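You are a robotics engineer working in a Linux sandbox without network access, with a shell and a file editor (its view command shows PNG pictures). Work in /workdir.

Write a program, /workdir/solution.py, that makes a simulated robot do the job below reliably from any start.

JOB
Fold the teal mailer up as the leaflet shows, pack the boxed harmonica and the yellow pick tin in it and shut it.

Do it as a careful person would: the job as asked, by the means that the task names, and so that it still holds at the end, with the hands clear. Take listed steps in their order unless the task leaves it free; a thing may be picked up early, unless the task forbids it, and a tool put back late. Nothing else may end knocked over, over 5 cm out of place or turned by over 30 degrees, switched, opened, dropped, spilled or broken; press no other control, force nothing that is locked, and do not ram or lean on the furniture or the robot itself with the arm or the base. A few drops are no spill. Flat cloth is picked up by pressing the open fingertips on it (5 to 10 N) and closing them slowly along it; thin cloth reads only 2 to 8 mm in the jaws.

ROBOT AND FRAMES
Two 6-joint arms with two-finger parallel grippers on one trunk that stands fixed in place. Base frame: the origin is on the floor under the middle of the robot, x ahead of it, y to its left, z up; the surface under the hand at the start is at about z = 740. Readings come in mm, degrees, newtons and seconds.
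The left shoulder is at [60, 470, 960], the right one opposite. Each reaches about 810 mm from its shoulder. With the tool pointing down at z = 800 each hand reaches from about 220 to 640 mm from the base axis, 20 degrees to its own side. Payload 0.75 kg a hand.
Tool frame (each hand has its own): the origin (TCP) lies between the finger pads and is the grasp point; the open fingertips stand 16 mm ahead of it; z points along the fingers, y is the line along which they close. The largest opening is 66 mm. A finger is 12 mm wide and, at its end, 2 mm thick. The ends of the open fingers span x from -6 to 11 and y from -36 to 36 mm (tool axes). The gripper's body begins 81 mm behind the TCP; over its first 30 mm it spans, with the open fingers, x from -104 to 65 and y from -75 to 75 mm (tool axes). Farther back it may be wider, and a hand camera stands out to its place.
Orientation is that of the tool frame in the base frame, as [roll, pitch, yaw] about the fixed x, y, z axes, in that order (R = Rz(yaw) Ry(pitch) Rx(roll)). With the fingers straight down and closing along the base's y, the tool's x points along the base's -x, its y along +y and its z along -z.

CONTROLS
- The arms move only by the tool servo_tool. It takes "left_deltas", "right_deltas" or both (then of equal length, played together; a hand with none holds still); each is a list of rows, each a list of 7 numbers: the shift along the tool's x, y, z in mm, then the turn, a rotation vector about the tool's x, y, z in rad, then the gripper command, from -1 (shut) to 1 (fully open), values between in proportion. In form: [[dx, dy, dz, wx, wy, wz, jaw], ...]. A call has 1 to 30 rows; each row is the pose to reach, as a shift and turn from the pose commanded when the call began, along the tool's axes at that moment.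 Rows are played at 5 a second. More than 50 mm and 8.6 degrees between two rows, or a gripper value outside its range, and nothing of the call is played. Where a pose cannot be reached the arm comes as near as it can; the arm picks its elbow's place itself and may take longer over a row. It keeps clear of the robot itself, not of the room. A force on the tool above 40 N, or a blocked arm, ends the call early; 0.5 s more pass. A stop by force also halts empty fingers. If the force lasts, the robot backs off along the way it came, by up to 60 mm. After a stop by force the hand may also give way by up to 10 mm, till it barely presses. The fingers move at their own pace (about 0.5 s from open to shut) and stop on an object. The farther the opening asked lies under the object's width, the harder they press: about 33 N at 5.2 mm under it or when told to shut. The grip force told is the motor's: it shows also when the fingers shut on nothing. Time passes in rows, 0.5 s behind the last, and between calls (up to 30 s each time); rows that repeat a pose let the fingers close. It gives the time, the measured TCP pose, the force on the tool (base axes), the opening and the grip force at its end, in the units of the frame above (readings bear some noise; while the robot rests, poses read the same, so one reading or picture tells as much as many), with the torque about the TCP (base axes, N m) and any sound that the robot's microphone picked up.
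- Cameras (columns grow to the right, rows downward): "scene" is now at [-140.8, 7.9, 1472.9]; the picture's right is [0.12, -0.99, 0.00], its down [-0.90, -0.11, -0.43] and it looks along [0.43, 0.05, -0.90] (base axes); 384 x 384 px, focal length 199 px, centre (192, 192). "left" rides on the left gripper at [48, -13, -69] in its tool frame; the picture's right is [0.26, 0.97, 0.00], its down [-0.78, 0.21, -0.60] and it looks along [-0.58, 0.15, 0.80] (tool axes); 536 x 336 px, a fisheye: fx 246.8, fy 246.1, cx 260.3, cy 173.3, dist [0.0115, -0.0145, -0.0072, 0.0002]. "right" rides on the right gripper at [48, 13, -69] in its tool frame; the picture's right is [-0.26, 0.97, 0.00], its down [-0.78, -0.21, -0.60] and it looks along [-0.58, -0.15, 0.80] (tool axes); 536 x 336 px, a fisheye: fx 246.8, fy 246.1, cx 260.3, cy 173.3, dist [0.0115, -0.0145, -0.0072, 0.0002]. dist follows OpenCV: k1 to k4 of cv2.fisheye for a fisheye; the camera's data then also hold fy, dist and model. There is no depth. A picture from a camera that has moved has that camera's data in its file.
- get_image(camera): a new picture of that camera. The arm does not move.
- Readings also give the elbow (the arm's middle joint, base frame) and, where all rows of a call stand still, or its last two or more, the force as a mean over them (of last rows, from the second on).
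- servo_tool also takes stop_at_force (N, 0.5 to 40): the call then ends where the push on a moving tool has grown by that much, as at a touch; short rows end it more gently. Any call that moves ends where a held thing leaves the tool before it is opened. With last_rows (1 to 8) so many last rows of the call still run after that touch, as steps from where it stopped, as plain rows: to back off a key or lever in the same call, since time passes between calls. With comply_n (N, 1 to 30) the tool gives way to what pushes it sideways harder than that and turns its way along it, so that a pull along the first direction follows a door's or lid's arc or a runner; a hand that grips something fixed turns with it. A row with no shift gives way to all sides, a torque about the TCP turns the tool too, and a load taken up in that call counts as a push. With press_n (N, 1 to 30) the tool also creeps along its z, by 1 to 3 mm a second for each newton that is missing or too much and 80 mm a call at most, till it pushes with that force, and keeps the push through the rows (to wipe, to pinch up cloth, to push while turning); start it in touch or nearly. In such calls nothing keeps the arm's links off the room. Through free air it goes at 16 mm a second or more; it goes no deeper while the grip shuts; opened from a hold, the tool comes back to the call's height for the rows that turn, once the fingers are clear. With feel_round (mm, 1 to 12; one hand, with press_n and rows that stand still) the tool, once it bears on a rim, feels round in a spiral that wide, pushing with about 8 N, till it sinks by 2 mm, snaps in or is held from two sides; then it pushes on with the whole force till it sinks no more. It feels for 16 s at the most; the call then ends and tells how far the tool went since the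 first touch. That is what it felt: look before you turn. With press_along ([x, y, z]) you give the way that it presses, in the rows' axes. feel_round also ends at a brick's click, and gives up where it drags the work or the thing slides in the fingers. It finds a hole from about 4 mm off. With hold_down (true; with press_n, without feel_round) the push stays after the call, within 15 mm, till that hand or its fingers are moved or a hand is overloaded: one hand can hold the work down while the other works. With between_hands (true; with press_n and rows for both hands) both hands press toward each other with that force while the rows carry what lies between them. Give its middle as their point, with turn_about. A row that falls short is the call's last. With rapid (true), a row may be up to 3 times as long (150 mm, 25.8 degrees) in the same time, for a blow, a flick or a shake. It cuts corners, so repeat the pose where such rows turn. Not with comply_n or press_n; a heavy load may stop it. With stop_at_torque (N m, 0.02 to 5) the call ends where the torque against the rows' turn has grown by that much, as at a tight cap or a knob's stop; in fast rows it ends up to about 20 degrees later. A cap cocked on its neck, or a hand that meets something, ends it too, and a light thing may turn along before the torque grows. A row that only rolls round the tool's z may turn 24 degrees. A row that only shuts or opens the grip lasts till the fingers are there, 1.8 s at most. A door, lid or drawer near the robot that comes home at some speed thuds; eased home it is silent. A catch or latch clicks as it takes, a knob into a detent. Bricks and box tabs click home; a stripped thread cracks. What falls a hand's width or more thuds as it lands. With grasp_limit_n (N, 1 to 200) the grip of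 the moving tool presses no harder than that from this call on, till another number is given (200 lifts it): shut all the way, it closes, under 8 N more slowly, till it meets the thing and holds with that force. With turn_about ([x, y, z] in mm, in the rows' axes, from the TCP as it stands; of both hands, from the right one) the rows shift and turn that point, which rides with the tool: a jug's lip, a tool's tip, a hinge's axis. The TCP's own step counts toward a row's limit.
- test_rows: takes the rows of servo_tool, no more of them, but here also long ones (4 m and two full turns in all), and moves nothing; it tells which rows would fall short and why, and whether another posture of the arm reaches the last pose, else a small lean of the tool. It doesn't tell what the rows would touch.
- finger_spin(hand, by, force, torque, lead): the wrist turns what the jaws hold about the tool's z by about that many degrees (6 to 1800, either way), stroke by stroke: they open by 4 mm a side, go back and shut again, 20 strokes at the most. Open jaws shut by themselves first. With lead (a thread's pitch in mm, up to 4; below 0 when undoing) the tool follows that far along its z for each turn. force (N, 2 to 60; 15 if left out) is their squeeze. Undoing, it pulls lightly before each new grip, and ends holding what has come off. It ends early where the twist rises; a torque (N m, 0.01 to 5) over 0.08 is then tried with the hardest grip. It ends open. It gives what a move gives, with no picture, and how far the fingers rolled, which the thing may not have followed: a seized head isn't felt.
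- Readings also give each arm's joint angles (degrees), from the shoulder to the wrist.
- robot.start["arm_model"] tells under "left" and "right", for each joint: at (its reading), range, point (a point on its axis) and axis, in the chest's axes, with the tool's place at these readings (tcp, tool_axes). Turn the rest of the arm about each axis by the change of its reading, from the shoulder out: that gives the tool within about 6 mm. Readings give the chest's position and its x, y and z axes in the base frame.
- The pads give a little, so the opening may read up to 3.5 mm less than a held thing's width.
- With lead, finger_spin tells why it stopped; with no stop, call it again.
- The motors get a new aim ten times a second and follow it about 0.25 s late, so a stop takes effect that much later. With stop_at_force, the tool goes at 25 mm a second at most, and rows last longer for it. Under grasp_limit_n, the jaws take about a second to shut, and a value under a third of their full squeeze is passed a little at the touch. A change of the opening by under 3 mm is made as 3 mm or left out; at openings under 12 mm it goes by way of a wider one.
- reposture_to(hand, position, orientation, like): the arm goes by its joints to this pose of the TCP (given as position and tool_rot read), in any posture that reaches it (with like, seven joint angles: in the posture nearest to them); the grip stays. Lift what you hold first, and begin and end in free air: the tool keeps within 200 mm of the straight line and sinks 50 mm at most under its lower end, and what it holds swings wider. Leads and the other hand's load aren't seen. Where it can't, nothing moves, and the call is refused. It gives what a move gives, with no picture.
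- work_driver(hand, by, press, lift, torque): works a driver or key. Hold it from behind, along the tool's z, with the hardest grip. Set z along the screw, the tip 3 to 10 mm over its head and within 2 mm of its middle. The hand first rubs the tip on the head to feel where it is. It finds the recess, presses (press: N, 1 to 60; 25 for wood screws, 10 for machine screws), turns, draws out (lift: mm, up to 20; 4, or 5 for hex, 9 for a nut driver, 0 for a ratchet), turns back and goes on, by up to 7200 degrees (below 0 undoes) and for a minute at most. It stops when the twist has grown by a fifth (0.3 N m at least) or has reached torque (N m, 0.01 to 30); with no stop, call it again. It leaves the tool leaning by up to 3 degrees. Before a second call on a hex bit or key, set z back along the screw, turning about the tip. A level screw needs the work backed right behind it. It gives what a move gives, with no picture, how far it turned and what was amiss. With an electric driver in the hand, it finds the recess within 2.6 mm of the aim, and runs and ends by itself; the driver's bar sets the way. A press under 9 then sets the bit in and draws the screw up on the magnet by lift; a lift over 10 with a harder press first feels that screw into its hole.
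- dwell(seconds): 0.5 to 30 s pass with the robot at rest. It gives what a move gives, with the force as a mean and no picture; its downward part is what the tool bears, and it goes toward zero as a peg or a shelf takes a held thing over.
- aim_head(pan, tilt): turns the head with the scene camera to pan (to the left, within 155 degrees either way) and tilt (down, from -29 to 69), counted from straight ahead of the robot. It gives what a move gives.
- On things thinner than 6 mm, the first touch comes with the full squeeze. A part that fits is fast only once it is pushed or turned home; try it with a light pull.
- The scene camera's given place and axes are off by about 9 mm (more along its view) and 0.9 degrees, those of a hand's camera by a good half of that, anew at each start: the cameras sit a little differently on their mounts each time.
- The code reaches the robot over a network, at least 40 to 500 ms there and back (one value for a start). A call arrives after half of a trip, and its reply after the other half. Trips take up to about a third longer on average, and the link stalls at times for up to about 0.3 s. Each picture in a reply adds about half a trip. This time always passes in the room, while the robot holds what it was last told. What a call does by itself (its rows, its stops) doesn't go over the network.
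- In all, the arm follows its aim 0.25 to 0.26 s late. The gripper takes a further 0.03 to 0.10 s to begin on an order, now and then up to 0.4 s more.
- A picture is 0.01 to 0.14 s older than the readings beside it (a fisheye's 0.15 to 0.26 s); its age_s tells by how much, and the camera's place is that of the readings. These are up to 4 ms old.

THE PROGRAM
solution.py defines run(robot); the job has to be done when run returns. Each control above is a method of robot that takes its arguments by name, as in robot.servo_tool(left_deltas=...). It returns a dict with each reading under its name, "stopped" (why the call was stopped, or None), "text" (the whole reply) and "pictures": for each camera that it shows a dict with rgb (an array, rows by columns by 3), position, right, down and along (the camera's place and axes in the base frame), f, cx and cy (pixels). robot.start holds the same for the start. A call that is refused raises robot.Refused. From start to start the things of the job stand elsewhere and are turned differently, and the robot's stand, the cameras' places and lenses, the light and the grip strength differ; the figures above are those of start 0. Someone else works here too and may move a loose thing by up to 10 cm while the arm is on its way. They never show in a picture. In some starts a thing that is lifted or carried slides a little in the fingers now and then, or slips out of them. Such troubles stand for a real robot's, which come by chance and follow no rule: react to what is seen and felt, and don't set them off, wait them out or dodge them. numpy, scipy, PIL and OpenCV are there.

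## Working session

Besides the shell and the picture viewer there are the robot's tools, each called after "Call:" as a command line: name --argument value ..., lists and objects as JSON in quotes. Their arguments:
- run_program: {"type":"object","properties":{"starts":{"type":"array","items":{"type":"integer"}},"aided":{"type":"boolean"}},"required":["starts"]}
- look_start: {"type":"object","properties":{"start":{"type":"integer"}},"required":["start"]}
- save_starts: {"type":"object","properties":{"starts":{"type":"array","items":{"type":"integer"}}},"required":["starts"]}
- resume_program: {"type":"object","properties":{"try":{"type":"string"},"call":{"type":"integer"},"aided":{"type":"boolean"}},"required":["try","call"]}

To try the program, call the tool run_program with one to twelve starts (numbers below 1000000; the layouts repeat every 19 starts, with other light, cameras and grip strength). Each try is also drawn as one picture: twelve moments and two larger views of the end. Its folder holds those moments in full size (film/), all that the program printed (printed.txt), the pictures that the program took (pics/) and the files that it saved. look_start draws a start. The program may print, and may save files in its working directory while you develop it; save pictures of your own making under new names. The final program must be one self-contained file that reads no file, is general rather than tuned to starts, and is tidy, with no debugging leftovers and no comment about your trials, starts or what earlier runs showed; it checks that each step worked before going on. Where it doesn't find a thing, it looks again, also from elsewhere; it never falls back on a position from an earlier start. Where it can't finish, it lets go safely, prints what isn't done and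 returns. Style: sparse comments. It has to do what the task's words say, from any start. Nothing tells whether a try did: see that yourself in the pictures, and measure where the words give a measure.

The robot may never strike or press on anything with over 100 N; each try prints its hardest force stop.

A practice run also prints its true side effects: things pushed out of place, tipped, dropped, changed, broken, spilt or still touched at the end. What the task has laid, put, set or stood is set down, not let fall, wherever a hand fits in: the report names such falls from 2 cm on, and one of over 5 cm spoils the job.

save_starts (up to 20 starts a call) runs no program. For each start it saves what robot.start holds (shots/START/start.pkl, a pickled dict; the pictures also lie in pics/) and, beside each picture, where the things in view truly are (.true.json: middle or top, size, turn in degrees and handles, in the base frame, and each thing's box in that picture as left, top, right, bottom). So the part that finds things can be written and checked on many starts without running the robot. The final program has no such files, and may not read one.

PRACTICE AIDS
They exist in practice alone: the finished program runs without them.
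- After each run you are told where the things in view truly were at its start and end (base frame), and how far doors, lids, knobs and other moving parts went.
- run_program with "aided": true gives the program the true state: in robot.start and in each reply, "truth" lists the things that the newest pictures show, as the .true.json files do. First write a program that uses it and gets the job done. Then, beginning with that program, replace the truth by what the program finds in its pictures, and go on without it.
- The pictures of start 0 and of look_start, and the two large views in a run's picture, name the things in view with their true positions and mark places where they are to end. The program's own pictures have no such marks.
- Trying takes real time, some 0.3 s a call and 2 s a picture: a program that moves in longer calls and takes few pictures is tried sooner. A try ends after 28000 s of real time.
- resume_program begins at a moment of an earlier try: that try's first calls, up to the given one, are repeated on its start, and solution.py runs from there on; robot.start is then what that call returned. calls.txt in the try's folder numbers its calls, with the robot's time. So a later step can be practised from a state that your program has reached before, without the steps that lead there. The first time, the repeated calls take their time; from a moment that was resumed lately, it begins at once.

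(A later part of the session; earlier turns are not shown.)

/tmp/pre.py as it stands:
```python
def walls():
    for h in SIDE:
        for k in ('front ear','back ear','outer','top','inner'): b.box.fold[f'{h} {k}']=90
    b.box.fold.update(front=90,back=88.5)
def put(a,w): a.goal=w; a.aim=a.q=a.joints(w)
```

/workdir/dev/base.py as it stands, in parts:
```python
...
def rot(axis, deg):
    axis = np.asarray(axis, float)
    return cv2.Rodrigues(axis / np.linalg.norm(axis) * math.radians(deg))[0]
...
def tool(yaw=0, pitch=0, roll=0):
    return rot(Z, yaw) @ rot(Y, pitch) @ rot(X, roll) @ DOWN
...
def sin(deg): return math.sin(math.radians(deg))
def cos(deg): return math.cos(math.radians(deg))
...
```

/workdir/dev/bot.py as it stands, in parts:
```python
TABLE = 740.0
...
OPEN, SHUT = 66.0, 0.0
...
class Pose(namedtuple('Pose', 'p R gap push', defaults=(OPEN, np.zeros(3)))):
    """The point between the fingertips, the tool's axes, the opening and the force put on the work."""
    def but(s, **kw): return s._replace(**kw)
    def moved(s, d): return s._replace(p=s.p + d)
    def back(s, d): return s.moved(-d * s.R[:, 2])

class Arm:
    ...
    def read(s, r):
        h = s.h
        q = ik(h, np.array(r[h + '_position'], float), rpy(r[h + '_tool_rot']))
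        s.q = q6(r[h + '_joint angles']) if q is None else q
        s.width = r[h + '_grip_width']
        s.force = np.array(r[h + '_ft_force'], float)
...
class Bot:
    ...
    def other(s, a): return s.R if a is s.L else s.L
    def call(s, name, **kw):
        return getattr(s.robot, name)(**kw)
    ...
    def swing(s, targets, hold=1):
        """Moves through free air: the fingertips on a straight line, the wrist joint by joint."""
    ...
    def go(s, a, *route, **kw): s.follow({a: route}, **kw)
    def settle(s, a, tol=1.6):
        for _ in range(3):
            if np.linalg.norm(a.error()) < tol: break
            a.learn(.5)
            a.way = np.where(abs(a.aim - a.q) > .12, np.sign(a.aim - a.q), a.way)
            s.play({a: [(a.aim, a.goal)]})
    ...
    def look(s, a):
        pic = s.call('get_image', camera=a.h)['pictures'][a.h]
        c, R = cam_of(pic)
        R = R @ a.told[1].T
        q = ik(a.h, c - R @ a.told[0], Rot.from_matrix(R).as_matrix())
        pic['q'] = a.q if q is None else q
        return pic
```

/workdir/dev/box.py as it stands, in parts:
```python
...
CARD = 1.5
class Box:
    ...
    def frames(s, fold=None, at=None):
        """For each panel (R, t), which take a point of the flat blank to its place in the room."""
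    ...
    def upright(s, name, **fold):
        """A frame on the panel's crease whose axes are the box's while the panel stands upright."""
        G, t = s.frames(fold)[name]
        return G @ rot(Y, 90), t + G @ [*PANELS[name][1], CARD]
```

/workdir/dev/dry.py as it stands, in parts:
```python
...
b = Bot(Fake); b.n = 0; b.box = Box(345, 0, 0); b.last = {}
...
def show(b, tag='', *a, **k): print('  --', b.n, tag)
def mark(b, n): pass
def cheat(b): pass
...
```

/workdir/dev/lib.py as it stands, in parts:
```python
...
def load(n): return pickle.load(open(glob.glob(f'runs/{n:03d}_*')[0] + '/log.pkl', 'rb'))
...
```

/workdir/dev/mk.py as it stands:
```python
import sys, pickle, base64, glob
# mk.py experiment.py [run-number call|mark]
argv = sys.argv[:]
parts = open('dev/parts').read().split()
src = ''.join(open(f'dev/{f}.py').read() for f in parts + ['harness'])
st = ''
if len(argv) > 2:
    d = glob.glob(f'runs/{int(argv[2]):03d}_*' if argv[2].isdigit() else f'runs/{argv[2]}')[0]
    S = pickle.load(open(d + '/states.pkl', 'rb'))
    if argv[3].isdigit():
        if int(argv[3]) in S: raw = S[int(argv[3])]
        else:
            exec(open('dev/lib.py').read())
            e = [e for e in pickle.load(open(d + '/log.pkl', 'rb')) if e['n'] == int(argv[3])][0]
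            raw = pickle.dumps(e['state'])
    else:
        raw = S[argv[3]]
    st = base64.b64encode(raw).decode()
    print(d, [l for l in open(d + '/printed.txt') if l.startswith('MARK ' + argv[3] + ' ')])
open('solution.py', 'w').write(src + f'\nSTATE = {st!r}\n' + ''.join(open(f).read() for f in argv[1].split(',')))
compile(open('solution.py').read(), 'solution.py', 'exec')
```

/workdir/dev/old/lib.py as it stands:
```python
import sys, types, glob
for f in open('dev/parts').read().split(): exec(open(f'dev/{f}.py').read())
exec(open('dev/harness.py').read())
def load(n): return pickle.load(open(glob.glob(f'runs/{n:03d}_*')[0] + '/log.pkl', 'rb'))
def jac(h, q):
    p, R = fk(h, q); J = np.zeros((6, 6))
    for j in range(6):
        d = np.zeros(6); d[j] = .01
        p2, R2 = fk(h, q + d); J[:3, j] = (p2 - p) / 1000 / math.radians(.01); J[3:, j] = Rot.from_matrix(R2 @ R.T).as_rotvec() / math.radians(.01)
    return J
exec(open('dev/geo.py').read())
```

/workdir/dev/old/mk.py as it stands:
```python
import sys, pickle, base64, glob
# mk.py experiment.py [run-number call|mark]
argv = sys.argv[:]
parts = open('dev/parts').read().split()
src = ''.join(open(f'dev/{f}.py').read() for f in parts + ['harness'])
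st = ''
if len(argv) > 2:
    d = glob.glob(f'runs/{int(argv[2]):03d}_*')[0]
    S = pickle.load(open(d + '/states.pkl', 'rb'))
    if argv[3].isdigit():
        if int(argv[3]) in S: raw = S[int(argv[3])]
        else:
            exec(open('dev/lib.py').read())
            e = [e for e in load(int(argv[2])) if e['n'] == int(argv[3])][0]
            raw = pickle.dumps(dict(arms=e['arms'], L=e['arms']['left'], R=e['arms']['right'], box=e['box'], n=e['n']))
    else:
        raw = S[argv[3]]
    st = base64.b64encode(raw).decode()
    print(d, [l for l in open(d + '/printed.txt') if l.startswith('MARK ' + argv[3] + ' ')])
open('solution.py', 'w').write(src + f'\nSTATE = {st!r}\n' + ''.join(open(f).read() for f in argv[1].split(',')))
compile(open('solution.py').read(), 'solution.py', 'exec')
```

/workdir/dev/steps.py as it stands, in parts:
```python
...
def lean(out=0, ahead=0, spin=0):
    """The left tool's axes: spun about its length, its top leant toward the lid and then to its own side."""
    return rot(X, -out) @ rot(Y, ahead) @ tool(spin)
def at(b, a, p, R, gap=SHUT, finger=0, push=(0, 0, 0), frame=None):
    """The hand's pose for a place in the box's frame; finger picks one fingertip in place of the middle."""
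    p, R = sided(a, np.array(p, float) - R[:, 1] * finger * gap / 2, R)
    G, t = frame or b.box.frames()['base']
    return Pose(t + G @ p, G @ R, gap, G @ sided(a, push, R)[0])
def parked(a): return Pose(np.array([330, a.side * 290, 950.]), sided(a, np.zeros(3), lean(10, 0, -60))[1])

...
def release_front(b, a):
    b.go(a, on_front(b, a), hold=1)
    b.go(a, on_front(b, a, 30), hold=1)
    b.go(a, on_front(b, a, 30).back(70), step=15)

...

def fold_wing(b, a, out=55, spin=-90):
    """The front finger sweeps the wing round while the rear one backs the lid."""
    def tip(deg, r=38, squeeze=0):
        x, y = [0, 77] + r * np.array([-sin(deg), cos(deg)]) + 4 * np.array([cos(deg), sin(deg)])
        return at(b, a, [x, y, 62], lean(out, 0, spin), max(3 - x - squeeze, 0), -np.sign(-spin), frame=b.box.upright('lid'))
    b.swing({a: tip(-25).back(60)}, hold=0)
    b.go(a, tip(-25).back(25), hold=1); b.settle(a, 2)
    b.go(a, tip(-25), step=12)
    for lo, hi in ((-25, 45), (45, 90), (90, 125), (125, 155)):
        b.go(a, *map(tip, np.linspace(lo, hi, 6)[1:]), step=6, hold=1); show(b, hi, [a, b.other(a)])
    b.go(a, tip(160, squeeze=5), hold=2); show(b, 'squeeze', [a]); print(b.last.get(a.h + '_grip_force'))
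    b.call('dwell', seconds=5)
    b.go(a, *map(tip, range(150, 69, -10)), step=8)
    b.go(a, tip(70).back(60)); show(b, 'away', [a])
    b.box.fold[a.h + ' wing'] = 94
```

View /workdir/runs/050_start4/film.png

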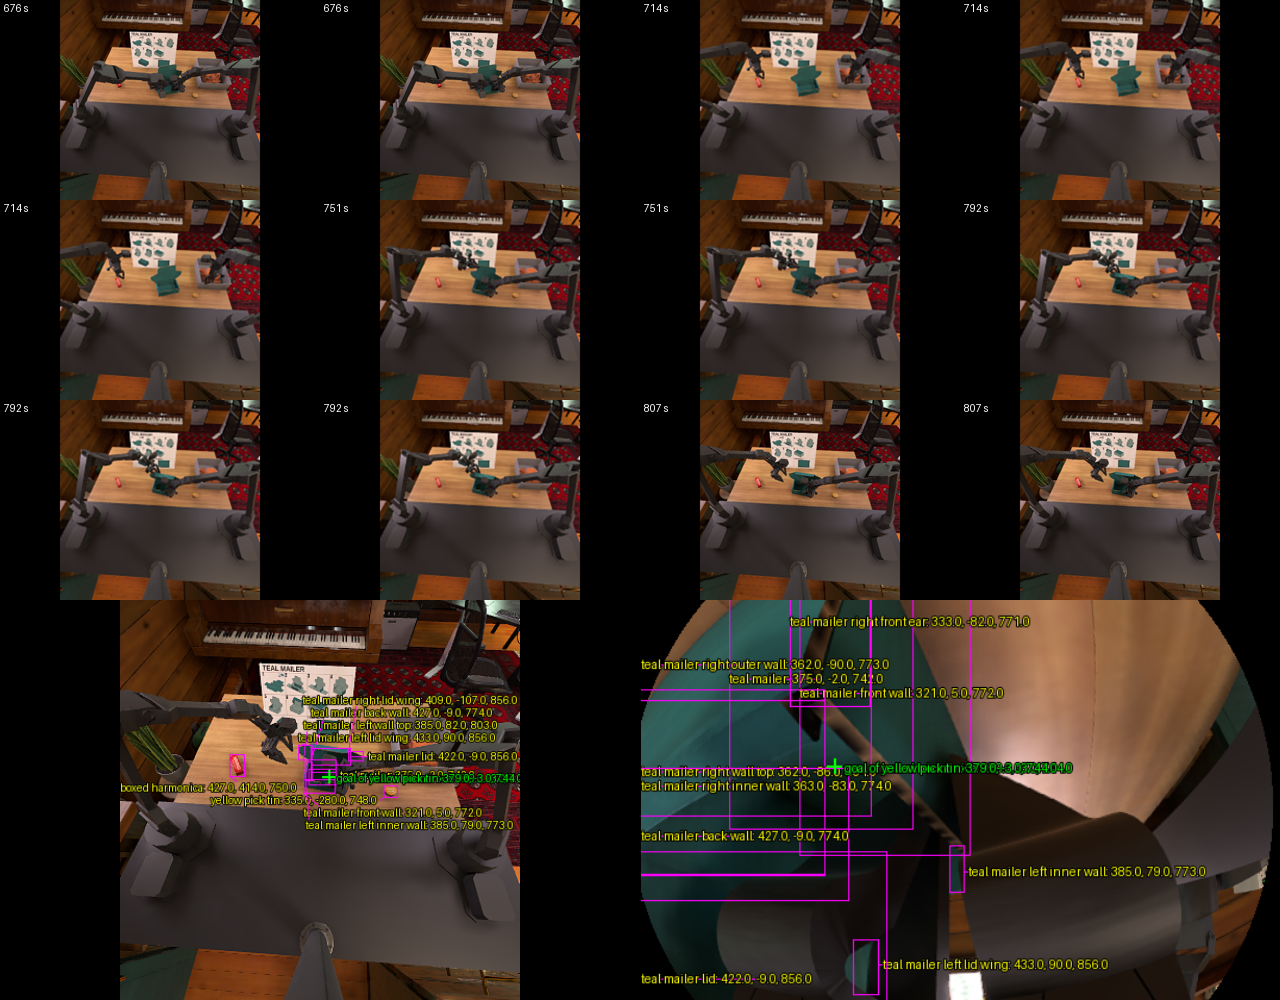

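```bash
cd /workdir; python3 - <<'E'
s=open('dev/steps.py').read()
i=s.index('def fold_wing')
s=s[:i]+'''def turn_wing(b, a, out=50, to=95):
    """Pinches the wing and turns it about its crease."""
    def grip(deg, gap=SHUT):
        G = rot(Z, deg)
        return at(b, a, [0, 77, 60] + 34 * G @ Y, G @ lean(out, 0, -90), gap, frame=b.box.upright('lid'))
    now = b.box.fold[a.h + ' wing']
    w = grip(now, 40)
    b.swing({a: w.back(70)}, hold=0)
    b.go(a, w.back(36), hold=1); b.settle(a, 2)
    b.go(a, w, step=12); b.go(a, grip(now), hold=3); show(b, 'grip', [a])
    b.go(a, *map(grip, np.linspace(now, to, 8)), turn=4, hold=1); show(b, to, [a, b.other(a)])
    b.go(a, *map(grip, np.linspace(to, .6 * to, 4)), hold=1)
    b.go(a, grip(.6 * to, 24), hold=2); show(b, 'open', [a])
    b.go(a, grip(.6 * to, 24).back(55), step=15)
    b.box.fold[a.h + ' wing'] = .6 * to
def press_wing(b, a, out=55):
    """The front finger sweeps the wing round while the rear one backs the lid."""
    def tip(deg, r=38, rear=9):
        x, y = [0, 77] + r * np.array([-sin(deg), cos(deg)]) + 3 * np.array([cos(deg), sin(deg)])
        return at(b, a, [x, y, 58], lean(out, 0, -90), rear - x, -1, frame=b.box.upright('lid'))
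    now = b.box.fold[a.h + ' wing'] - 20
    b.swing({a: tip(now).back(45)}, hold=1); b.settle(a, 2)
    b.go(a, tip(now), step=12)
    b.go(a, *map(tip, np.linspace(now, 115, 6)), step=6, hold=1); show(b, 115, [a, b.other(a)])
    b.go(a, *[tip(t, rear=r) for t, r in ((125, 8), (135, 7), (145, 5), (155, 3))], step=6, hold=1); show(b, 155, [a, b.other(a)])
    b.go(a, tip(162, rear=1), hold=2); show(b, 'squeeze', [a]); print(b.last.get(a.h + '_grip_force'))
    b.call('dwell', seconds=5)
    b.go(a, *map(tip, range(150, 69, -10)), step=8)
    b.go(a, tip(70).back(60)); show(b, 'away', [a])
    b.box.fold[a.h + ' wing'] = 94
'''
open('dev/steps.py','w').write(s)
E
python3 dev/dry.py '
exec(open("/tmp/pre.py").read()); walls()
b.box.at=np.array([380.,0,-10]); b.box.fold.update(lid=-8,tuck=58)
a,o=b.L,b.R
put(o,on_front(b,o))
turn_wing(b,a)
press_wing(b,a)
'
cat > dev/e2.py <<'E'
def park(b): b.swing({a: parked(a) for a in b.arms.values()})
def view(b, a, p=(0, 115, 110), R=lean(30, 0, -90)):
    b.swing({a: at(b, a, p, R, OPEN)}, hold=2); b.look(a); cheat(b)
def main(b):
    a, o = b.L, b.R
    view(b, a, (-20, 150, 130)); show(b, all=True)
    turn_wing(b, a); mark(b, 'turned')
    b.look(a); cheat(b); show(b)
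    press_wing(b, a); mark(b, 'wing')
    view(b, a, (-20, 150, 130)); show(b, all=True)
E
python3 dev/mk.py dev/e2.py 50 tuck
```

```text
  -- 4 grip
5 turn_wing l 30 {'JUMP': 28, 'l:rail/omount': -12}
  -- 5 95
6 turn_wing l 11 {'l:rail/omount': -12, 'JUMP': 35}
  -- 7 open
  -- 11 115
  -- 12 155
  -- 13 squeeze
None
  -- 15 away
runs/050_start4 ['MARK tuck 315\n']
```

```bash
cd /workdir; python3 dev/dry.py '
exec(open("/tmp/pre.py").read()); walls()
a,o=b.L,b.R
for box in ((380,0,-10),(380,0,0),(380,0,10),(380,-30,10)):
  b.box.at=np.array(box,float); b.box.fold.update(lid=-8,tuck=58)
  put(o,on_front(b,o))
  for spin in (-90,90):
   for out in (15,25,35,45):
    def grip(deg, gap=SHUT):
        G = rot(Z, deg)
        return at(b, a, [0, 77, 62] + 34 * G @ Y, G @ lean(out, 0, spin), gap, frame=b.box.upright("lid"))
    P=[(grip(d,g),{"left wing":d}) for d,g in ((0,40),(20,3),(40,3),(60,3),(80,3),(95,3))]
    Q=[a.joints(w) for w,_ in P]
    if any(q is None for q in Q): print(box,spin,out,"ik"); continue
    print(box,spin,out,score(a,P,{"left wing":-9},o.goal[:3]),np.round([q[4] for q in Q]),np.round([q[5] for q in Q]))
'
```

```text
(380, 0, -10) -90 15 (-12.7, 'f-/tuck') [82. 73. 68. 66. 69. 74.] [-65. -45. -22.   3.  28.  45.]
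(380, 0, -10) -90 25 (-11.5, 'f-/tuck') [74. 61. 52. 50. 55. 62.] [-73. -53. -27.   3.  33.  52.]
(380, 0, -10) -90 35 (-0.4, 'f-/tuck') [69. 52. 38. 34. 42. 53.] [-82. -65. -37.   4.  43.  63.]
(380, 0, -10) -90 45 (-5.8, 'rail/omount') [67. 46. 27. 17. 31. 47.] [-92. -81. -58.   7.  62.  78.]
(380, 0, -10) 90 15 ik
(380, 0, -10) 90 25 ik
(380, 0, -10) 90 35 ik
(380, 0, -10) 90 45 ik
(380, 0, 0) -90 15 (-12.7, 'f-/tuck') [72. 66. 62. 63. 67. 73.] [-58. -36. -11.  15.  39.  56.]
(380, 0, 0) -90 25 (-11.5, 'f-/tuck') [64. 53. 47. 47. 55. 64.] [-67. -44. -15.  18.  47.  64.]
(380, 0, 0) -90 35 (-0.4, 'f-/tuck') [58. 42. 31. 32. 45. 58.] [-78. -58. -22.  25.  59.  75.]
(380, 0, 0) -90 45 (-5.8, 'rail/omount') [56. 36. 17. 19. 38. 54.] [-92. -79. -43.  45.  77.  88.]
(380, 0, 0) 90 15 (-12.6, 'f+/tuck') [72. 65. 61. 62. 66. 72.] [ 121.  143.  169. -165. -140. -123.]
(380, 0, 0) 90 25 (-3.3, 'f+/tuck') [63. 52. 45. 46. 54. 64.] [ 112.  135.  165. -162. -132. -115.]
(380, 0, 0) 90 35 (2.1, 'rail/omount') [58. 42. 30. 31. 44. 57.] [ 100.  121.  157. -154. -120. -104.]
(380, 0, 0) 90 45 (-8.9, 'rail/omount') [55. 35. 16. 18. 38. 54.] [  87.   99.  134. -133. -101.  -91.]
(380, 0, 10) -90 15 (-12.7, 'f-/tuck') [64. 59. 57. 60. 66. 72.] [-50. -26.   1.  27.  51.  68.]
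(380, 0, 10) -90 25 (-11.5, 'f-/tuck') [55. 45. 42. 46. 57. 67.] [-60. -33.   0.  34.  60.  76.]
(380, 0, 10) -90 35 (-0.4, 'f-/tuck') [48. 33. 26. 34. 50. 63.] [-74. -47.  -0.  46.  73.  85.]
(380, 0, 10) -90 45 (-5.8, 'rail/omount') [45. 25. 10. 25. 46. 62.] [-92. -75.  -3.  72.  89.  96.]
(380, 0, 10) 90 15 ik
(380, 0, 10) 90 25 ik
(380, 0, 10) 90 35 ik
(380, 0, 10) 90 45 ik
(380, -30, 10) -90 15 (-12.7, 'f-/tuck') [66. 61. 60. 63. 70. 77.] [-46. -22.   4.  30.  53.  69.]
(380, -30, 10) -90 25 (-11.5, 'f-/tuck') [55. 47. 44. 49. 61. 71.] [-56. -29.   4.  36.  61.  76.]
(380, -30, 10) -90 35 (-0.4, 'f-/tuck') [47. 33. 28. 37. 53. 68.] [-70. -41.   6.  48.  73.  85.]
(380, -30, 10) -90 45 (-5.8, 'rail/omount') [43. 23. 12. 28. 50. 66.] [-88. -68.  11.  71.  88.  95.]
(380, -30, 10) 90 15 ik
(380, -30, 10) 90 25 ik
(380, -30, 10) 90 35 ik
(380, -30, 10) 90 45 (-8.9, 'rail/omount') [43. 23. 10. 27. 49. 66.] [  90.  108. -168. -107.  -91.  -84.]
```

```bash
cd /workdir; python3 dev/dry.py '
exec(open("/tmp/pre.py").read()); walls()
a,o=b.L,b.R
for box in ((380,0,-10),(380,10,-18)):
  b.box.at=np.array(box,float); b.box.fold.update(lid=-8,tuck=58)
  put(o,on_front(b,o))
  for h,r,to in ((56,37,85),(56,37,95),(62,38,85),(50,36,90)):
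   for out in (30,35,40):
    def grip(deg, gap=SHUT):
        G = rot(Z, deg)
        return at(b, a, [0, 77, h] + r * G @ Y, G @ lean(out, 0, -90), gap, frame=b.box.upright("lid"))
    P=[(grip(d,g),{"left wing":d}) for d,g in ((0,40),(20,3),(40,3),(60,3),(80,3),(to,3))]
    Q=[a.joints(w) for w,_ in P]
    if any(q is None for q in Q): print(box,spin,out,"ik"); continue
    print(box,h,r,to,out,score(a,P,{"left wing":-9},o.goal[:3]),np.round(min([q[4] for q in Q])))
'
```

```text
(380, 0, -10) 56 37 85 30 (3.6, 'f-/tuck') 40.0
(380, 0, -10) 56 37 85 35 (7.9, 'rail/omount') 32.0
(380, 0, -10) 56 37 85 40 (5.7, 'rail/omount') 24.0
(380, 0, -10) 56 37 95 30 (-0.9, 'f-/tuck') 40.0
(380, 0, -10) 56 37 95 35 (2.0, 'rail/omount') 32.0
(380, 0, -10) 56 37 95 40 (-3.8, 'rail/omount') 24.0
(380, 0, -10) 62 38 85 30 (1.7, 'f-/tuck') 41.0
(380, 0, -10) 62 38 85 35 (7.4, 'f-/tuck') 33.0
(380, 0, -10) 62 38 85 40 (9.0, 'rail/omount') 25.0
(380, 0, -10) 50 36 90 30 (3.3, 'f-/tuck') 40.0
(380, 0, -10) 50 36 90 35 (1.1, 'rail/omount') 31.0
(380, 0, -10) 50 36 90 40 (-4.0, 'rail/omount') 23.0
(380, 10, -18) 56 37 85 30 (3.6, 'f-/tuck') 43.0
(380, 10, -18) 56 37 85 35 (7.9, 'rail/omount') 35.0
(380, 10, -18) 56 37 85 40 (5.7, 'rail/omount') 27.0
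(380, 10, -18) 56 37 95 30 (-0.9, 'f-/tuck') 43.0
(380, 10, -18) 56 37 95 35 (2.0, 'rail/omount') 35.0
(380, 10, -18) 56 37 95 40 (-3.8, 'rail/omount') 27.0
(380, 10, -18) 62 38 85 30 (1.7, 'f-/tuck') 44.0
(380, 10, -18) 62 38 85 35 (7.4, 'f-/tuck') 36.0
(380, 10, -18) 62 38 85 40 (9.0, 'rail/omount') 28.0
(380, 10, -18) 50 36 90 30 (3.3, 'f-/tuck') 42.0
(380, 10, -18) 50 36 90 35 (1.1, 'rail/omount') 34.0
(380, 10, -18) 50 36 90 40 (-4.0, 'rail/omount') 26.0
```

```bash
cd /workdir; sed -i 's/def turn_wing(b, a, out=50, to=95)/def turn_wing(b, a, out=36, to=85)/; s/\[0, 77, 60\] + 34 \* G @ Y/[0, 77, 58] + 37 * G @ Y/; s/w.back(36), hold=1); b.settle(a, 2)\n    b.go(a, w, step=12); b.go(a, grip(now)/XX/' dev/steps.py; python3 dev/dry.py '
exec(open("/tmp/pre.py").read()); walls()
b.box.at=np.array([380.,0,-10]); b.box.fold.update(lid=-8,tuck=58)
a,o=b.L,b.R
put(o,on_front(b,o))
turn_wing(b,a)
FING=True
press_wing(b,a)
'; python3 dev/mk.py dev/e2.py 50 tuck
```

```text
  -- 4 grip
5 turn_wing l 30 {'l:rail/omount': 9}
  -- 5 85
6 turn_wing l 11 {'l:rail/omount': 9}
  -- 7 open
11 press_wing l 12 {'l:f-/left wing': -3}
  -- 11 115
12 press_wing l 6 {'l:f-/left wing': -7, 'l:f+/lid': 1}
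  -- 12 155
13 press_wing l 3 {'l:f+/lid': 0, 'l:f+/left wing': 3, 'l:f-/tuck': 2, 'l:f-/left wing': -8}
  -- 13 squeeze
None
14 press_wing l 9 {'l:f-/left wing': -6}
15 press_wing l 3 {'l:f-/left wing': -1}
  -- 15 away
runs/050_start4 ['MARK tuck 315\n']
```

Call:
resume_program --try "050_start4" --call 315 --aided true

```text
start 4: the program ran to its end; ended at 827 s after 25 calls; force stops 0; side effects: fan box front is still touched; picture: runs/051_start4/film.png
truly, at the start (base frame, mm): teal mailer middle [334.0, 8.0, 741.0], turned -81.0 degrees; boxed harmonica middle [427.0, 414.0, 750.0], turned -150.0 degrees; teal mailer inside top [338.0, 9.0, 743.0], turned -81.0 degrees; yellow pick tin middle [335.0, -280.0, 748.0], turned -90.0 degrees; teal mailer right front ear middle [269.0, -111.0, 741.0], turned to -0.0 degrees (shut 90.0, open 0.0); teal mailer left inner wall middle [306.0, 192.0, 741.0], turned to 0.0 degrees (shut 90.0, open 0.0); teal mailer left wall top middle [311.0, 160.0, 741.0], turned to 0.0 degrees (shut 90.0, open 0.0); teal mailer front wall middle [252.0, -4.0, 741.0], turned to 0.0 degrees (shut 90.0, open 0.0); teal mailer right outer wall middle [352.0, -109.0, 741.0], turned to -0.0 degrees (shut 90.0, open 0.0); teal mailer left back ear middle [399.0, 128.0, 741.0], turned to 0.0 degrees (shut 90.0, open 0.0); teal mailer left outer wall middle [316.0, 126.0, 741.0], turned to -0.0 degrees (shut 90.0, open 0.0); teal mailer right wall top middle [358.0, -143.0, 741.0], turned to 0.0 degrees (shut 90.0, open 0.0); teal mailer right inner wall middle [363.0, -176.0, 741.0], turned to 0.0 degrees (shut 90.0, open 0.0); teal mailer left lid wing middle [484.0, 132.0, 741.0], turned to 0.0 degrees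 (shut 90.0, open 0.0); teal mailer right back ear middle [432.0, -86.0, 741.0], turned to 0.0 degrees (shut 90.0, open 0.0); teal mailer left front ear middle [236.0, 103.0, 741.0], turned to -0.0 degrees (shut 90.0, open 0.0)
truly, at the end (base frame, mm): teal mailer middle [379.0, -7.0, 742.0], turned -101.0 degrees; boxed harmonica middle [427.0, 414.0, 750.0], turned -150.0 degrees; teal mailer inside top [383.0, -7.0, 743.0], turned -101.0 degrees; yellow pick tin middle [335.0, -280.0, 748.0], turned -90.0 degrees; teal mailer front wall middle [326.0, 3.0, 772.0], turned to 89.7 degrees (shut 90.0, open 0.0); teal mailer right front ear middle [333.0, -85.0, 771.0], turned to 89.5 degrees (shut 90.0, open 0.0); teal mailer right inner wall middle [363.0, -87.0, 774.0], turned to 98.6 degrees (shut 90.0, open 0.0); teal mailer right wall top middle [363.0, -90.0, 803.0], turned to 80.7 degrees (shut 90.0, open 0.0); teal mailer right outer wall middle [362.0, -94.0, 772.0], turned to 89.6 degrees (shut 90.0, open 0.0); teal mailer left lid wing middle [433.0, 59.0, 858.0], turned to 95.5 degrees (shut 90.0, open 0.0); teal mailer right back ear middle [393.0, -96.0, 771.0], turned to 89.5 degrees (shut 90.0, open 0.0); teal mailer left wall top middle [395.0, 77.0, 803.0], turned to 90.1 degrees (shut 90.0, open 0.0); teal mailer back wall middle [432.0, -17.0, 772.0], turned to 89.3 degrees (shut 90.0, open 0.0); teal mailer left inner wall middle [394.0, 73.0, 773.0], turned to 89.3 degrees (shut 90.0, open 0.0); teal mailer left outer wall middle [396.0, 80.0, 772.0], turned to 89.5 degrees (shut 90.0, open 0.0); teal mailer lid middle [441.0, -19.0, 854.0], turned to -9.0 degrees (shut 90.0, open 0.0)
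truly, parts that move: teal mailer right front ear turns from 90 (shut) to 0 (open) degrees: -0 at the start, -0 to 89.5 on the way, 89.5 at the end; teal mailer left inner wall turns from 90 (shut) to 0 (open) degrees: 0 at the start, 0 to 89.3 on the way, 89.3 at the end; teal mailer left wall top turns from 90 (shut) to 0 (open) degrees: 0 at the start, 0 to 90.1 on the way, 90.1 at the end; teal mailer front wall turns from 90 (shut) to 0 (open) degrees: 0 at the start, 0 to 89.9 on the way, 89.7 at the end; teal mailer right outer wall turns from 90 (shut) to 0 (open) degrees: -0 at the start, -0 to 89.6 on the way, 89.6 at the end; teal mailer left back ear turns from 90 (shut) to 0 (open) degrees: 0 at the start, 0 to 0 on the way, 0 at the end; teal mailer left outer wall turns from 90 (shut) to 0 (open) degrees: -0 at the start, -0 to 89.5 on the way, 89.5 at the end; teal mailer right wall top turns from 90 (shut) to 0 (open) degrees: 0 at the start, 0 to 80.7 on the way, 80.7 at the end
317  B=89.3 F=89.7 Li=89.2 Lo=89.5 Lt=90.1 Lw=-0.2 Rbe=89.5 Ri=98.6 Ro=89.6 Rt=80.7 Rw=0.4 box=380/-2/1/-11/0 boxed =427/414/750/-150 lid=-8.4 yellow=335/-280/748/-90
322 grip l:65,112,124 e1,-2,4 w2.0 Lw=-1.2 box=380/-2/0/-11/0 tuck=57.7
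323 85 l:29,82,129 e2,2,4 w1.7 r:-53,-20,36 e1,-1,-2 w1.7 Lw=83.8 box=380/-1/0/-11/0
325 open l:36,101,128 e1,0,3 w23.8 Lw=42.0 box=380/-2/1/-11/0
MARK turned 326
327  Lfe=89.5 Rfe=89.5
333 115 l:54,68,125 e5,4,3 w45.6 r:-53,-20,36 e1,-1,-2 w1.7 Lw=116.3 box=380/-2/0/-11/0 lid=-9.5
334 155 l:59,49,123 e4,5,2 w22.1 r:-53,-20,36 e1,-2,-2 w1.7 Lw=153.5 lid=-10.9
335 squeeze l:60,46,123 e4,5,2 w15.4 Lw=161.6
0.1
338 away l:58,143,156 e3,1,0 w44.2 Lw=95.5 box=380/-2/1/-11/0
MARK wing 338
340  B=89.3 F=89.7 Li=89.3 Lo=89.5 Lt=90.1 Lw=95.5 Rbe=89.5 Ri=98.6 Ro=89.6 Rt=80.7 Rw=0.4 box=380/-2/1/-11/0 boxed =427/414/750/-150 lid=-9.0 yellow=335/-280/748/-90
```

```bash
cd /workdir; ls shots/4 shots/4/pics; python3 - <<'E'
import json,glob
for f in glob.glob('shots/4/pics/*scene*.true.json'):
    d=json.load(open(f))
    for t in (d if isinstance(d,list) else d.get('things',d)):
        if 'mailer' not in t['name'] or 'inside' in t['name']: print(t)
E
```

```text
shots/4:
pics
start.pkl

shots/4/pics:
000_left.json
000_left.png
000_left.true.json
000_right.json
000_right.png
000_right.true.json
000_scene.json
000_scene.png
000_scene.true.json
{'name': 'boxed harmonica', 'centre': [427.0, 414.0, 750.0], 'size': [108.0, 34.0, 21.0], 'yaw': -150.0, 'tilt': 0, 'foot_top_z': [740.0, 761.0], 'box': [105, 148, 119, 169]}
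{'name': 'teal mailer inside', 'top': [338.0, 9.0, 743.0], 'size': [132.0, 80.0], 'yaw': -81.0}
{'name': 'yellow pick tin', 'centre': [335.0, -280.0, 748.0], 'size': [50.0, 50.0, 16.0], 'yaw': -90.0, 'tilt': 0, 'foot_top_z': [740.0, 756.0], 'box': [253, 178, 266, 189]}
```

```bash
cd /workdir; cat >> dev/steps.py <<'E'

def on_side(b, a, gap=SHUT, down=0):
    return at(b, a, [-28, 84.8, 42], lean(0, -22, -180), gap, push=-down * Z)
def grasp_side(b, a):
    w = on_side(b, a, 36)
    b.swing({a: w.back(70)}, hold=0)
    b.go(a, w.back(36), hold=1); b.settle(a, 2)
    b.go(a, w, step=8, hold=1); b.settle(a)
    b.go(a, on_side(b, a), hold=3); show(b, 'grasp', [a])
def shift_side(b, a, to):
    route = []
    for b.box.at in np.linspace(b.box.at, to, 5)[1:]: route.append(on_side(b, a))
    b.go(a, *route, step=8, turn=3, hold=1); b.settle(a)
def release_side(b, a):
    b.go(a, on_side(b, a), hold=1)
    b.go(a, on_side(b, a, 30), hold=1)
    b.go(a, on_side(b, a, 30).back(70), step=15)

def pack(b, a, x, y, yaw, width, place):
    """Lifts a thing by two of its sides and sets it down in the box."""
    over = Pose(np.array([x, y, TABLE + 5]), tool(yaw))
    b.swing({a: over.back(70)}, hold=0)
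    b.go(a, over.back(30), hold=1); b.settle(a)
    b.go(a, over, step=10, hold=1); b.settle(a)
    b.go(a, over.but(gap=SHUT), hold=4, grasp_limit_n=12); show(b, 'grip', [a])
    b.go(a, over.but(gap=SHUT).back(95), step=15, hold=1); show(b, 'lifted', [a])
    b.swing({a: place[0]}); b.settle(a); show(b, 'over', [a])
    b.go(a, *place[1:], step=8, hold=1); show(b, 'down', [a])
    b.go(a, place[-1].but(gap=width + 8), hold=3, grasp_limit_n=200); show(b, 'open', [a])
    b.go(a, *[w.but(gap=width + 8) for w in place[-2::-1]], step=10); show(b, 'out', [a])
def pack_harmonica(b, a, x, y, yaw):
    place = [at(b, a, [x, 0, z], lean(0, -tilt, -90)) for x, z, tilt in ((-25, 95, 22), (5, 50, 22), (22, 22, 22), (25, 13, 22))]
    spin = b.box.at[2] - 90 * a.side
    pack(b, a, x, y, spin + (yaw - spin + 90) % 180 - 90, 34, place)
def pack_tin(b, a, x, y):
    place = [at(b, a, [-19, 0, z], lean(0, 0, -180)) for z in (95, 40, 8)]
    pack(b, a, x, y, b.box.at[2] + 180, 50, place)

def shut_lid(b, a):
    o = b.other(a)
    stop = at(b, o, [56, 0, 40], lean(0, 54, 0), 56)
    b.swing({o: stop.moved(b.box.place([30, 0, 0])[0] - b.box.place([0, 0, 0])[0]).moved(110 * Z)}, hold=0)
    b.go(o, stop.back(25), hold=1); b.settle(o, 2)
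    b.go(o, stop.back(3), step=6, hold=1); show(b, 'stop', [o])
    R = lean(12, -15, -180)
    def steer(lid, tuck, s=38, off=0):
        G, t = b.box.upright('tuck', lid=lid, tuck=tuck)
        G0, t0 = b.box.frames()['base']
        p, n = (t + G @ [CARD + off, 0, s] - t0) @ G0, G0.T @ G[:, 0]
        torque = max(tuck - b.box.fold['tuck'], 0) * 4.3
        return at(b, a, p + 4.85 * np.clip(4 * n @ R[:, 0], -1, 1) * R[:, 0] + 15 * Y, R, push=-n * torque / s)
    lid, tuck = b.box.fold['lid'], b.box.fold['tuck']
    b.swing({a: steer(lid, tuck, off=30)}, hold=0)
    b.go(a, steer(lid, tuck, off=8), hold=1); b.settle(a); show(b, 'ready', [a])
    for k in ((lid + 3, tuck + 4), (8, 66), (25, 76), (42, 93), (52, 112), (58, 114), (67, 110)):
        b.go(a, steer(*k), step=5, hold=1); show(b, k, [a, o])
    b.go(a, steer(67, 104, off=12), step=5, hold=1); show(b, 'off', [a])
    top = lambda z, force=0: at(b, a, [-36, 10, z], R, push=-force * Z)
    b.go(a, at(b, a, [-70, 15, 118], R), top(118), top(100), top(80), step=6, hold=1); show(b, 'lid', [a])
    b.go(a, top(66), top(65, 8), step=4, hold=3); show(b, 'press', [a])
    b.go(a, top(66), top(110)); show(b, 'off', [a])
    b.go(o, stop.back(60))
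E
cat > /tmp/d1.py <<'E'
exec(open("/tmp/pre.py").read()); walls()
b.box.at=np.array([380.,0,-10]); b.box.fold.update(lid=-9,tuck=58); b.box.fold['left wing']=95
a,o=b.R,b.L
grasp_side(b,o); shift_side(b,o,(380,0,10))
turn_wing(b,a); press_wing(b,a); b.swing({a:parked(a)})
shift_side(b,o,(325,0,-42)); release_side(b,o)
print('pack')
FING=True
pack_harmonica(b,b.L,427,414,-150); b.swing({o:parked(o)})
pack_tin(b,b.R,335,-280); b.swing({a:parked(a)})
print('shut')
shut_lid(b,b.L)
E
python3 dev/dry.py "$(cat /tmp/d1.py)" 2>&1 | grep -v '^  --'
```

```text
5 shift_side l 9 {'l:cam/left wing': -5}
None
pack
32 pack l 15 {'l:rail/tuck': 7, 'l:mount/right wing': 6, 'l:rail/lid': 5}
33 pack l 4 {'l:f-/base': 2, 'l:f-/front': 3, 'l:rail/lid': 5, 'l:mount/right wing': 6}
41 pack r 11 {'r:f+/tuck': -11, 'r:f+/right wing': -10, 'r:f-/tuck': -9, 'r:rail/tuck': -13, 'r:cam/tuck': -6}
42 pack r 12 {'r:cam/tuck': -2}
44 pack r 10 {'r:cam/tuck': -6}
45 <module> r 17 {'r:cam/tuck': -13, 'r:f-/tuck': -13}
shut
48 shut_lid r 5 {'r:f+/back': 1, 'r:f-/back': 1}
49 shut_lid l 27 {'JOINT': (54, 39, 50, 8, 73, -167)}
50 shut_lid l 2 {'JOINT': (55, 36, 60, 9, 67, -168)}
51 shut_lid l 5 {'JOINT': (55, 33, 66, 9, 64, -168), 'l:f+/tuck': -4, 'l:f-/tuck': -5}
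52 shut_lid l 8 {'JOINT': (56, 27, 78, 9, 58, -168), 'l:f+/tuck': -4, 'l:f-/tuck': -4}
53 shut_lid l 10 {'JOINT': (57, 22, 91, 10, 49, -169)}
54 shut_lid l 10 {'JOINT': (58, 22, 100, 11, 41, -170)}
55 shut_lid l 6 {'JOINT': (58, 25, 100, 12, 38, -171)}
56 shut_lid l 4 {'JOINT': (58, 26, 101, 12, 36, -172)}
Traceback (most recent call last):
  File "/workdir/dev/dry.py", line 35, in <module>
    exec(sys.argv[1])
    ~~~~^^^^^^^^^^^^^
  File "<string>", line 12, in <module>
  File "<string>", line 298, in shut_lid
  File "<string>", line 144, in go
  File "<string>", line 141, in follow
Trouble: the left hand cannot reach [300.  43. 810.]
```

```bash
cd /workdir; python3 - <<'E'
s=open('dev/steps.py').read()
s=s.replace('''    place = [at(b, a, [x, 0, z], lean(0, -tilt, -90)) for x, z, tilt in ((-25, 95, 22), (5, 50, 22), (22, 22, 22), (25, 13, 22))]''',
'''    place = [at(b, a, p, lean(0, -22, -90)) for p in ((-25, 160, 90), (-20, 0, 85), (5, 0, 50), (22, 0, 22), (25, 0, 13))]''')
s=s.replace('''    place = [at(b, a, [-19, 0, z], lean(0, 0, -180)) for z in (95, 40, 8)]''',
'''    place = [at(b, a, p, lean(0, -tilt, -180)) for *p, tilt in ((-35, 160, 80, 10), (-24, 0, 78, 8), (-21, 0, 40, 3), (-19, 0, 8, 0))]''')
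s=s.replace('''    b.swing({a: place[0]}); b.settle(a); show(b, 'over', [a])
    b.go(a, *place[1:], step=8, hold=1)''','''    b.swing({a: place[0]}, hold=0)
    b.go(a, place[1], hold=1); b.settle(a); show(b, 'over', [a])
    b.go(a, *place[2:], step=8, hold=1)''')
s=s.replace("R = lean(12, -15, -180)\n    def steer","R = lean(12, -15, 0)\n    def steer")
s=s.replace("[-28, 84.8, 42], lean(0, -22, -180)","[-28, 84.8, 42], lean(0, -26, -180)")
open('dev/steps.py','w').write(s)
E
sed -i 's/(325,0,-42)/(320,-25,-32)/' /tmp/d1.py; python3 dev/dry.py "$(cat /tmp/d1.py)" 2>&1 | grep -v '^  --'
```

```text
5 shift_side l 9 {'l:cam/left wing': 0}
None
pack
33 pack l 14 {'l:rail/lid': 5, 'l:mount/right wing': 6}
34 pack l 4 {'l:f-/base': 2, 'l:f-/front': 3, 'l:rail/lid': 5, 'l:mount/right wing': 6}
46 pack r 25 {'r:f+/plate': 6}
shut
50 shut_lid r 5 {'r:f+/back': 1, 'r:f-/back': 1}
53 shut_lid l 5 {'l:f+/tuck': -4, 'l:f-/tuck': -3}
54 shut_lid l 8 {'l:f+/tuck': -4, 'l:f-/tuck': -4}
59 shut_lid l 5 {'l:mount/tuck': 5, 'l:f+/front': 1, 'l:f-/front': 1}
60 shut_lid l 5 {'l:f+/front': 2, 'l:f-/front': 2}
61 shut_lid l 23 {'l:mount/tuck': 5}
62 shut_lid l 9 {'l:mount/tuck': -6}
63 shut_lid l 4 {'l:mount/tuck': -6}
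```

```bash
cd /workdir; cat > dev/e2.py <<'E'
def park(b): b.swing({a: parked(a) for a in b.arms.values()})
def view(b, a, p=(0, 115, 110), R=lean(30, 0, -90)):
    b.swing({a: at(b, a, p, R, OPEN)}, hold=2); b.look(a); cheat(b)
def main(b):
    a, o = b.R, b.L
    b.swing({o: parked(o)}); release_front(b, a); b.swing({a: parked(a)}); cheat(b)
    grasp_side(b, o); shift_side(b, o, (380, 0, 10)); b.go(o, on_side(b, o, down=8), hold=1)
    view(b, a, (-20, 150, 130)); show(b, all=True)
    turn_wing(b, a); b.look(a); cheat(b); press_wing(b, a); b.swing({a: parked(a)}); mark(b, 'wings')
    b.go(o, on_side(b, o)); shift_side(b, o, (320, -25, -32)); release_side(b, o)
    b.look(o); cheat(b); show(b, all=True); b.swing({o: parked(o)}); mark(b, 'placed')
    pack_harmonica(b, b.L, 427, 414, -150); b.look(o); cheat(b); show(b); b.swing({o: parked(o)}); mark(b, 'harm')
    pack_tin(b, b.R, 335, -280); b.look(a); cheat(b); show(b); b.swing({a: parked(a)}); mark(b, 'tin')
    shut_lid(b, b.L); park(b); show(b, all=True)
E
python3 dev/mk.py dev/e2.py 51 wing
```

```text
runs/051_start4 ['MARK wing 338\n']
```

Call:
resume_program --try "051_start4" --call 338 --aided true

```text
start 4: the program ran to its end; ended at 1064 s after 106 calls; force stops 0; side effects: none; picture: runs/052_start4/film.png
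truly, at the start (base frame, mm): teal mailer middle [334.0, 8.0, 741.0], turned -81.0 degrees; boxed harmonica middle [427.0, 414.0, 750.0], turned -150.0 degrees; teal mailer inside top [338.0, 9.0, 743.0], turned -81.0 degrees; yellow pick tin middle [335.0, -280.0, 748.0], turned -90.0 degrees; teal mailer right front ear middle [269.0, -111.0, 741.0], turned to -0.0 degrees (shut 90.0, open 0.0); teal mailer left inner wall middle [306.0, 192.0, 741.0], turned to 0.0 degrees (shut 90.0, open 0.0); teal mailer left wall top middle [311.0, 160.0, 741.0], turned to 0.0 degrees (shut 90.0, open 0.0); teal mailer front wall middle [252.0, -4.0, 741.0], turned to 0.0 degrees (shut 90.0, open 0.0); teal mailer right outer wall middle [352.0, -109.0, 741.0], turned to -0.0 degrees (shut 90.0, open 0.0); teal mailer left back ear middle [399.0, 128.0, 741.0], turned to 0.0 degrees (shut 90.0, open 0.0); teal mailer left outer wall middle [316.0, 126.0, 741.0], turned to -0.0 degrees (shut 90.0, open 0.0); teal mailer right wall top middle [358.0, -143.0, 741.0], turned to 0.0 degrees (shut 90.0, open 0.0); teal mailer right inner wall middle [363.0, -176.0, 741.0], turned to 0.0 degrees (shut 90.0, open 0.0); teal mailer left lid wing middle [484.0, 132.0, 741.0], turned to 0.0 degrees (shut 90.0, open 0.0); teal mailer right back ear middle [432.0, -86.0, 741.0], turned to 0.0 degrees (shut 90.0, open 0.0); teal mailer left front ear middle [236.0, 103.0, 741.0], turned to -0.0 degrees (shut 90.0, open 0.0)
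truly, at the end (base frame, mm): teal mailer middle [311.0, -24.0, 741.0], turned -123.0 degrees; boxed harmonica middle [333.0, -39.0, 753.0], turned -122.0 degrees; teal mailer inside top [314.0, -26.0, 743.0], turned -123.0 degrees; yellow pick tin middle [295.0, -12.0, 751.0], turned -91.0 degrees; teal mailer right lid wing middle [287.0, -98.0, 848.0], turned to 94.9 degrees (shut 90.0, open 0.0); teal mailer right wall top middle [265.0, -96.0, 803.0], turned to 80.7 degrees (shut 90.0, open 0.0); teal mailer lid middle [346.0, -46.0, 853.0], turned to 12.7 degrees (shut 90.0, open 0.0); teal mailer tuck flap middle [315.0, -27.0, 914.0], turned to 52.7 degrees (shut 90.0, open 0.0); teal mailer right outer wall middle [263.0, -98.0, 772.0], turned to 89.6 degrees (shut 90.0, open 0.0); teal mailer left lid wing middle [368.0, 29.0, 848.0], turned to 95.2 degrees (shut 90.0, open 0.0); teal mailer right inner wall middle [267.0, -92.0, 774.0], turned to 98.5 degrees (shut 90.0, open 0.0); teal mailer left wall top middle [357.0, 48.0, 803.0], turned to 89.5 degrees (shut 90.0, open 0.0); teal mailer left outer wall middle [359.0, 50.0, 772.0], turned to 89.5 degrees (shut 90.0, open 0.0); teal mailer left inner wall middle [355.0, 44.0, 773.0], turned to 89.9 degrees (shut 90.0, open 0.0); teal mailer back wall middle [356.0, -53.0, 772.0], turned to 90.5 degrees (shut 90.0, open 0.0); orange t-shirt middle [556.0, -435.0, 776.0], its own corners (two of the hem, then the upper outer ends) [[560.0, -514.0, 745.0], [552.0, -442.0, 745.0], [654.0, -386.0, 745.0], [479.0, -490.0, 745.0]], the middle of its top edge [579.0, -351.0, 749.0], 20% lying open
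truly, parts that move: teal mailer right front ear turns from 90 (shut) to 0 (open) degrees: -0 at the start, -0 to 89.5 on the way, 89.5 at the end; teal mailer left inner wall turns from 90 (shut) to 0 (open) degrees: 0 at the start, 0 to 90 on the way, 89.9 at the end; teal mailer left wall top turns from 90 (shut) to 0 (open) degrees: 0 at the start, 0 to 90.7 on the way, 89.5 at the end; teal mailer front wall turns from 90 (shut) to 0 (open) degrees: 0 at the start, 0 to 89.8 on the way, 89.4 at the end; teal mailer right outer wall turns from 90 (shut) to 0 (open) degrees: -0 at the start, -0 to 89.6 on the way, 89.6 at the end; teal mailer left back ear turns from 90 (shut) to 0 (open) degrees: 0 at the start, 0 to 89.7 on the way, 89.5 at the end; teal mailer left outer wall turns from 90 (shut) to 0 (open) degrees: -0 at the start, -0 to 90.1 on the way, 89.5 at the end; teal mailer right wall top turns from 90 (shut) to 0 (open) degrees: 0 at the start, 0 to 80.7 on the way, 80.7 at the end
x=373/-0/1/9/0 lid=-8.9
0.4
376 away r:55,-145,154 e0,-3,-2 w43.1 Rw=95.1 box=373/-0/1/10/0
MARK wings 377
385  B=89.7 F=89.6 Lbe=89.5 Lfe=89.5 Li=89.8 Lo=89.5 Lt=89.5 Lw=95.3 Rt=80.7 Rw=95.0 box=314/-21/0/-32/0 boxed =427/414/750/-150 lid=-8.6 tuck=57.3 yellow=335/-280/748/-90
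MARK placed 386
394 grip l:-133,430,7 e1,1,2 w33.6 boxed =430/409/751/-150
395 lifted l:-132,433,103 e3,4,3 w33.6 boxed =433/410/845/-150
398 over l:-20,1,85 e0,1,0 w33.6 boxed =296/-13/827/-123
399 down l:27,-2,17 e2,-2,4 w33.6 box=315/-21/0/-32/0 boxed =333/-41/759/-122
400 open l:28,-1,16 e3,-1,3 w41.7 boxed =337/-43/753/-122
401 out l:-24,162,93 e1,2,3 w41.7 box=314/-20/0/-32/0 boxed =335/-40/753/-122
402  
MARK harm 403
410 grip r:154,-209,5 e-1,0,0 w49.0 yellow=332/-284/748/-90
411 lifted r:155,-211,100 e-1,-2,0 w49.0 yellow=332/-286/842/-91
TEXT 412 ["right hand out of reach, approached as far as the arm can: row 9 (row 9: the arm would meet the robot's body; short by 4.0 mm and 0.0 degrees)"]
415 over r:-25,1,78 e-1,1,0 w49.0 yellow=293/-10/821/-91
416 down r:-21,0,8 e-2,0,0 w49.0 yellow=297/-14/751/-91
417 open r:-20,-1,5 e-1,-1,-3 w58.0 
TEXT 418 ["right hand out of reach, approached as far as the arm can: row 24 (row 24: the arm would meet the robot's body; short by 4.0 mm and 0.0 degrees)"]
418 out r:-34,-146,78 e1,14,-2 w57.7 
419  
MARK tin 420
426 stop r:61,4,45 e3,4,3 w55.7 box=313/-20/0/-33/0 boxed =334/-40/753/-122 yellow=296/-13/751/-91
431 ready l:53,16,199 e1,1,0 w0.0 boxed =333/-40/753/-122
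432 (-5.5, 61.3) l:39,16,190 e1,1,0 w0.0 r:60,4,46 e2,4,4 w55.7 lid=-4.3
433 (8, 66) l:9,17,180 e1,2,1 w0.0 r:60,4,47 e1,4,5 w55.7 B=90.9 boxed =333/-39/753/-122 lid=6.6 tuck=65.4
434 (25, 76) l:-24,19,153 e2,4,1 w0.0 r:59,4,47 e1,4,5 w55.7 box=313/-19/0/-33/0 lid=17.4 tuck=85.8
435 (42, 93) l:-45,20,113 e3,5,0 w0.0 r:59,4,47 e1,4,5 w55.7 lid=38.5 tuck=102.9
436 (52, 112) l:-37,25,90 e7,10,0 w0.0 r:59,4,48 e1,4,6 w55.7 lid=12.8 tuck=87.9
437 (58, 114) l:-35,25,83 e11,10,3 w0.0 r:59,4,48 e1,4,6 w55.7 tuck=61.6 yellow=296/-12/751/-91
438 (67, 110) l:-39,25,69 e11,10,4 w0.0 r:59,4,48 e1,4,6 w55.7 
439 off l:-55,24,71 e11,9,3 w0.0 yellow=295/-12/751/-91
440 lid l:-35,12,80 e1,2,0 w0.0 box=312/-19/0/-33/0
441 press l:-43,18,51 e-7,8,-14 w0.0 lid=16.5 tuck=82.8
442 off l:-35,13,111 e1,3,1 w0.0 lid=12.7 tuck=52.7
444  B=90.5 Lfe=89.5 Li=89.9 Lo=89.5 Lt=89.5 Lw=95.2 Ri=98.5 Ro=89.6 Rt=80.7 Rw=94.9 box=312/-19/0/-33/0 boxed =333/-39/753/-122 lid=12.7 tuck=52.7 yellow=295/-12/751/-91
```

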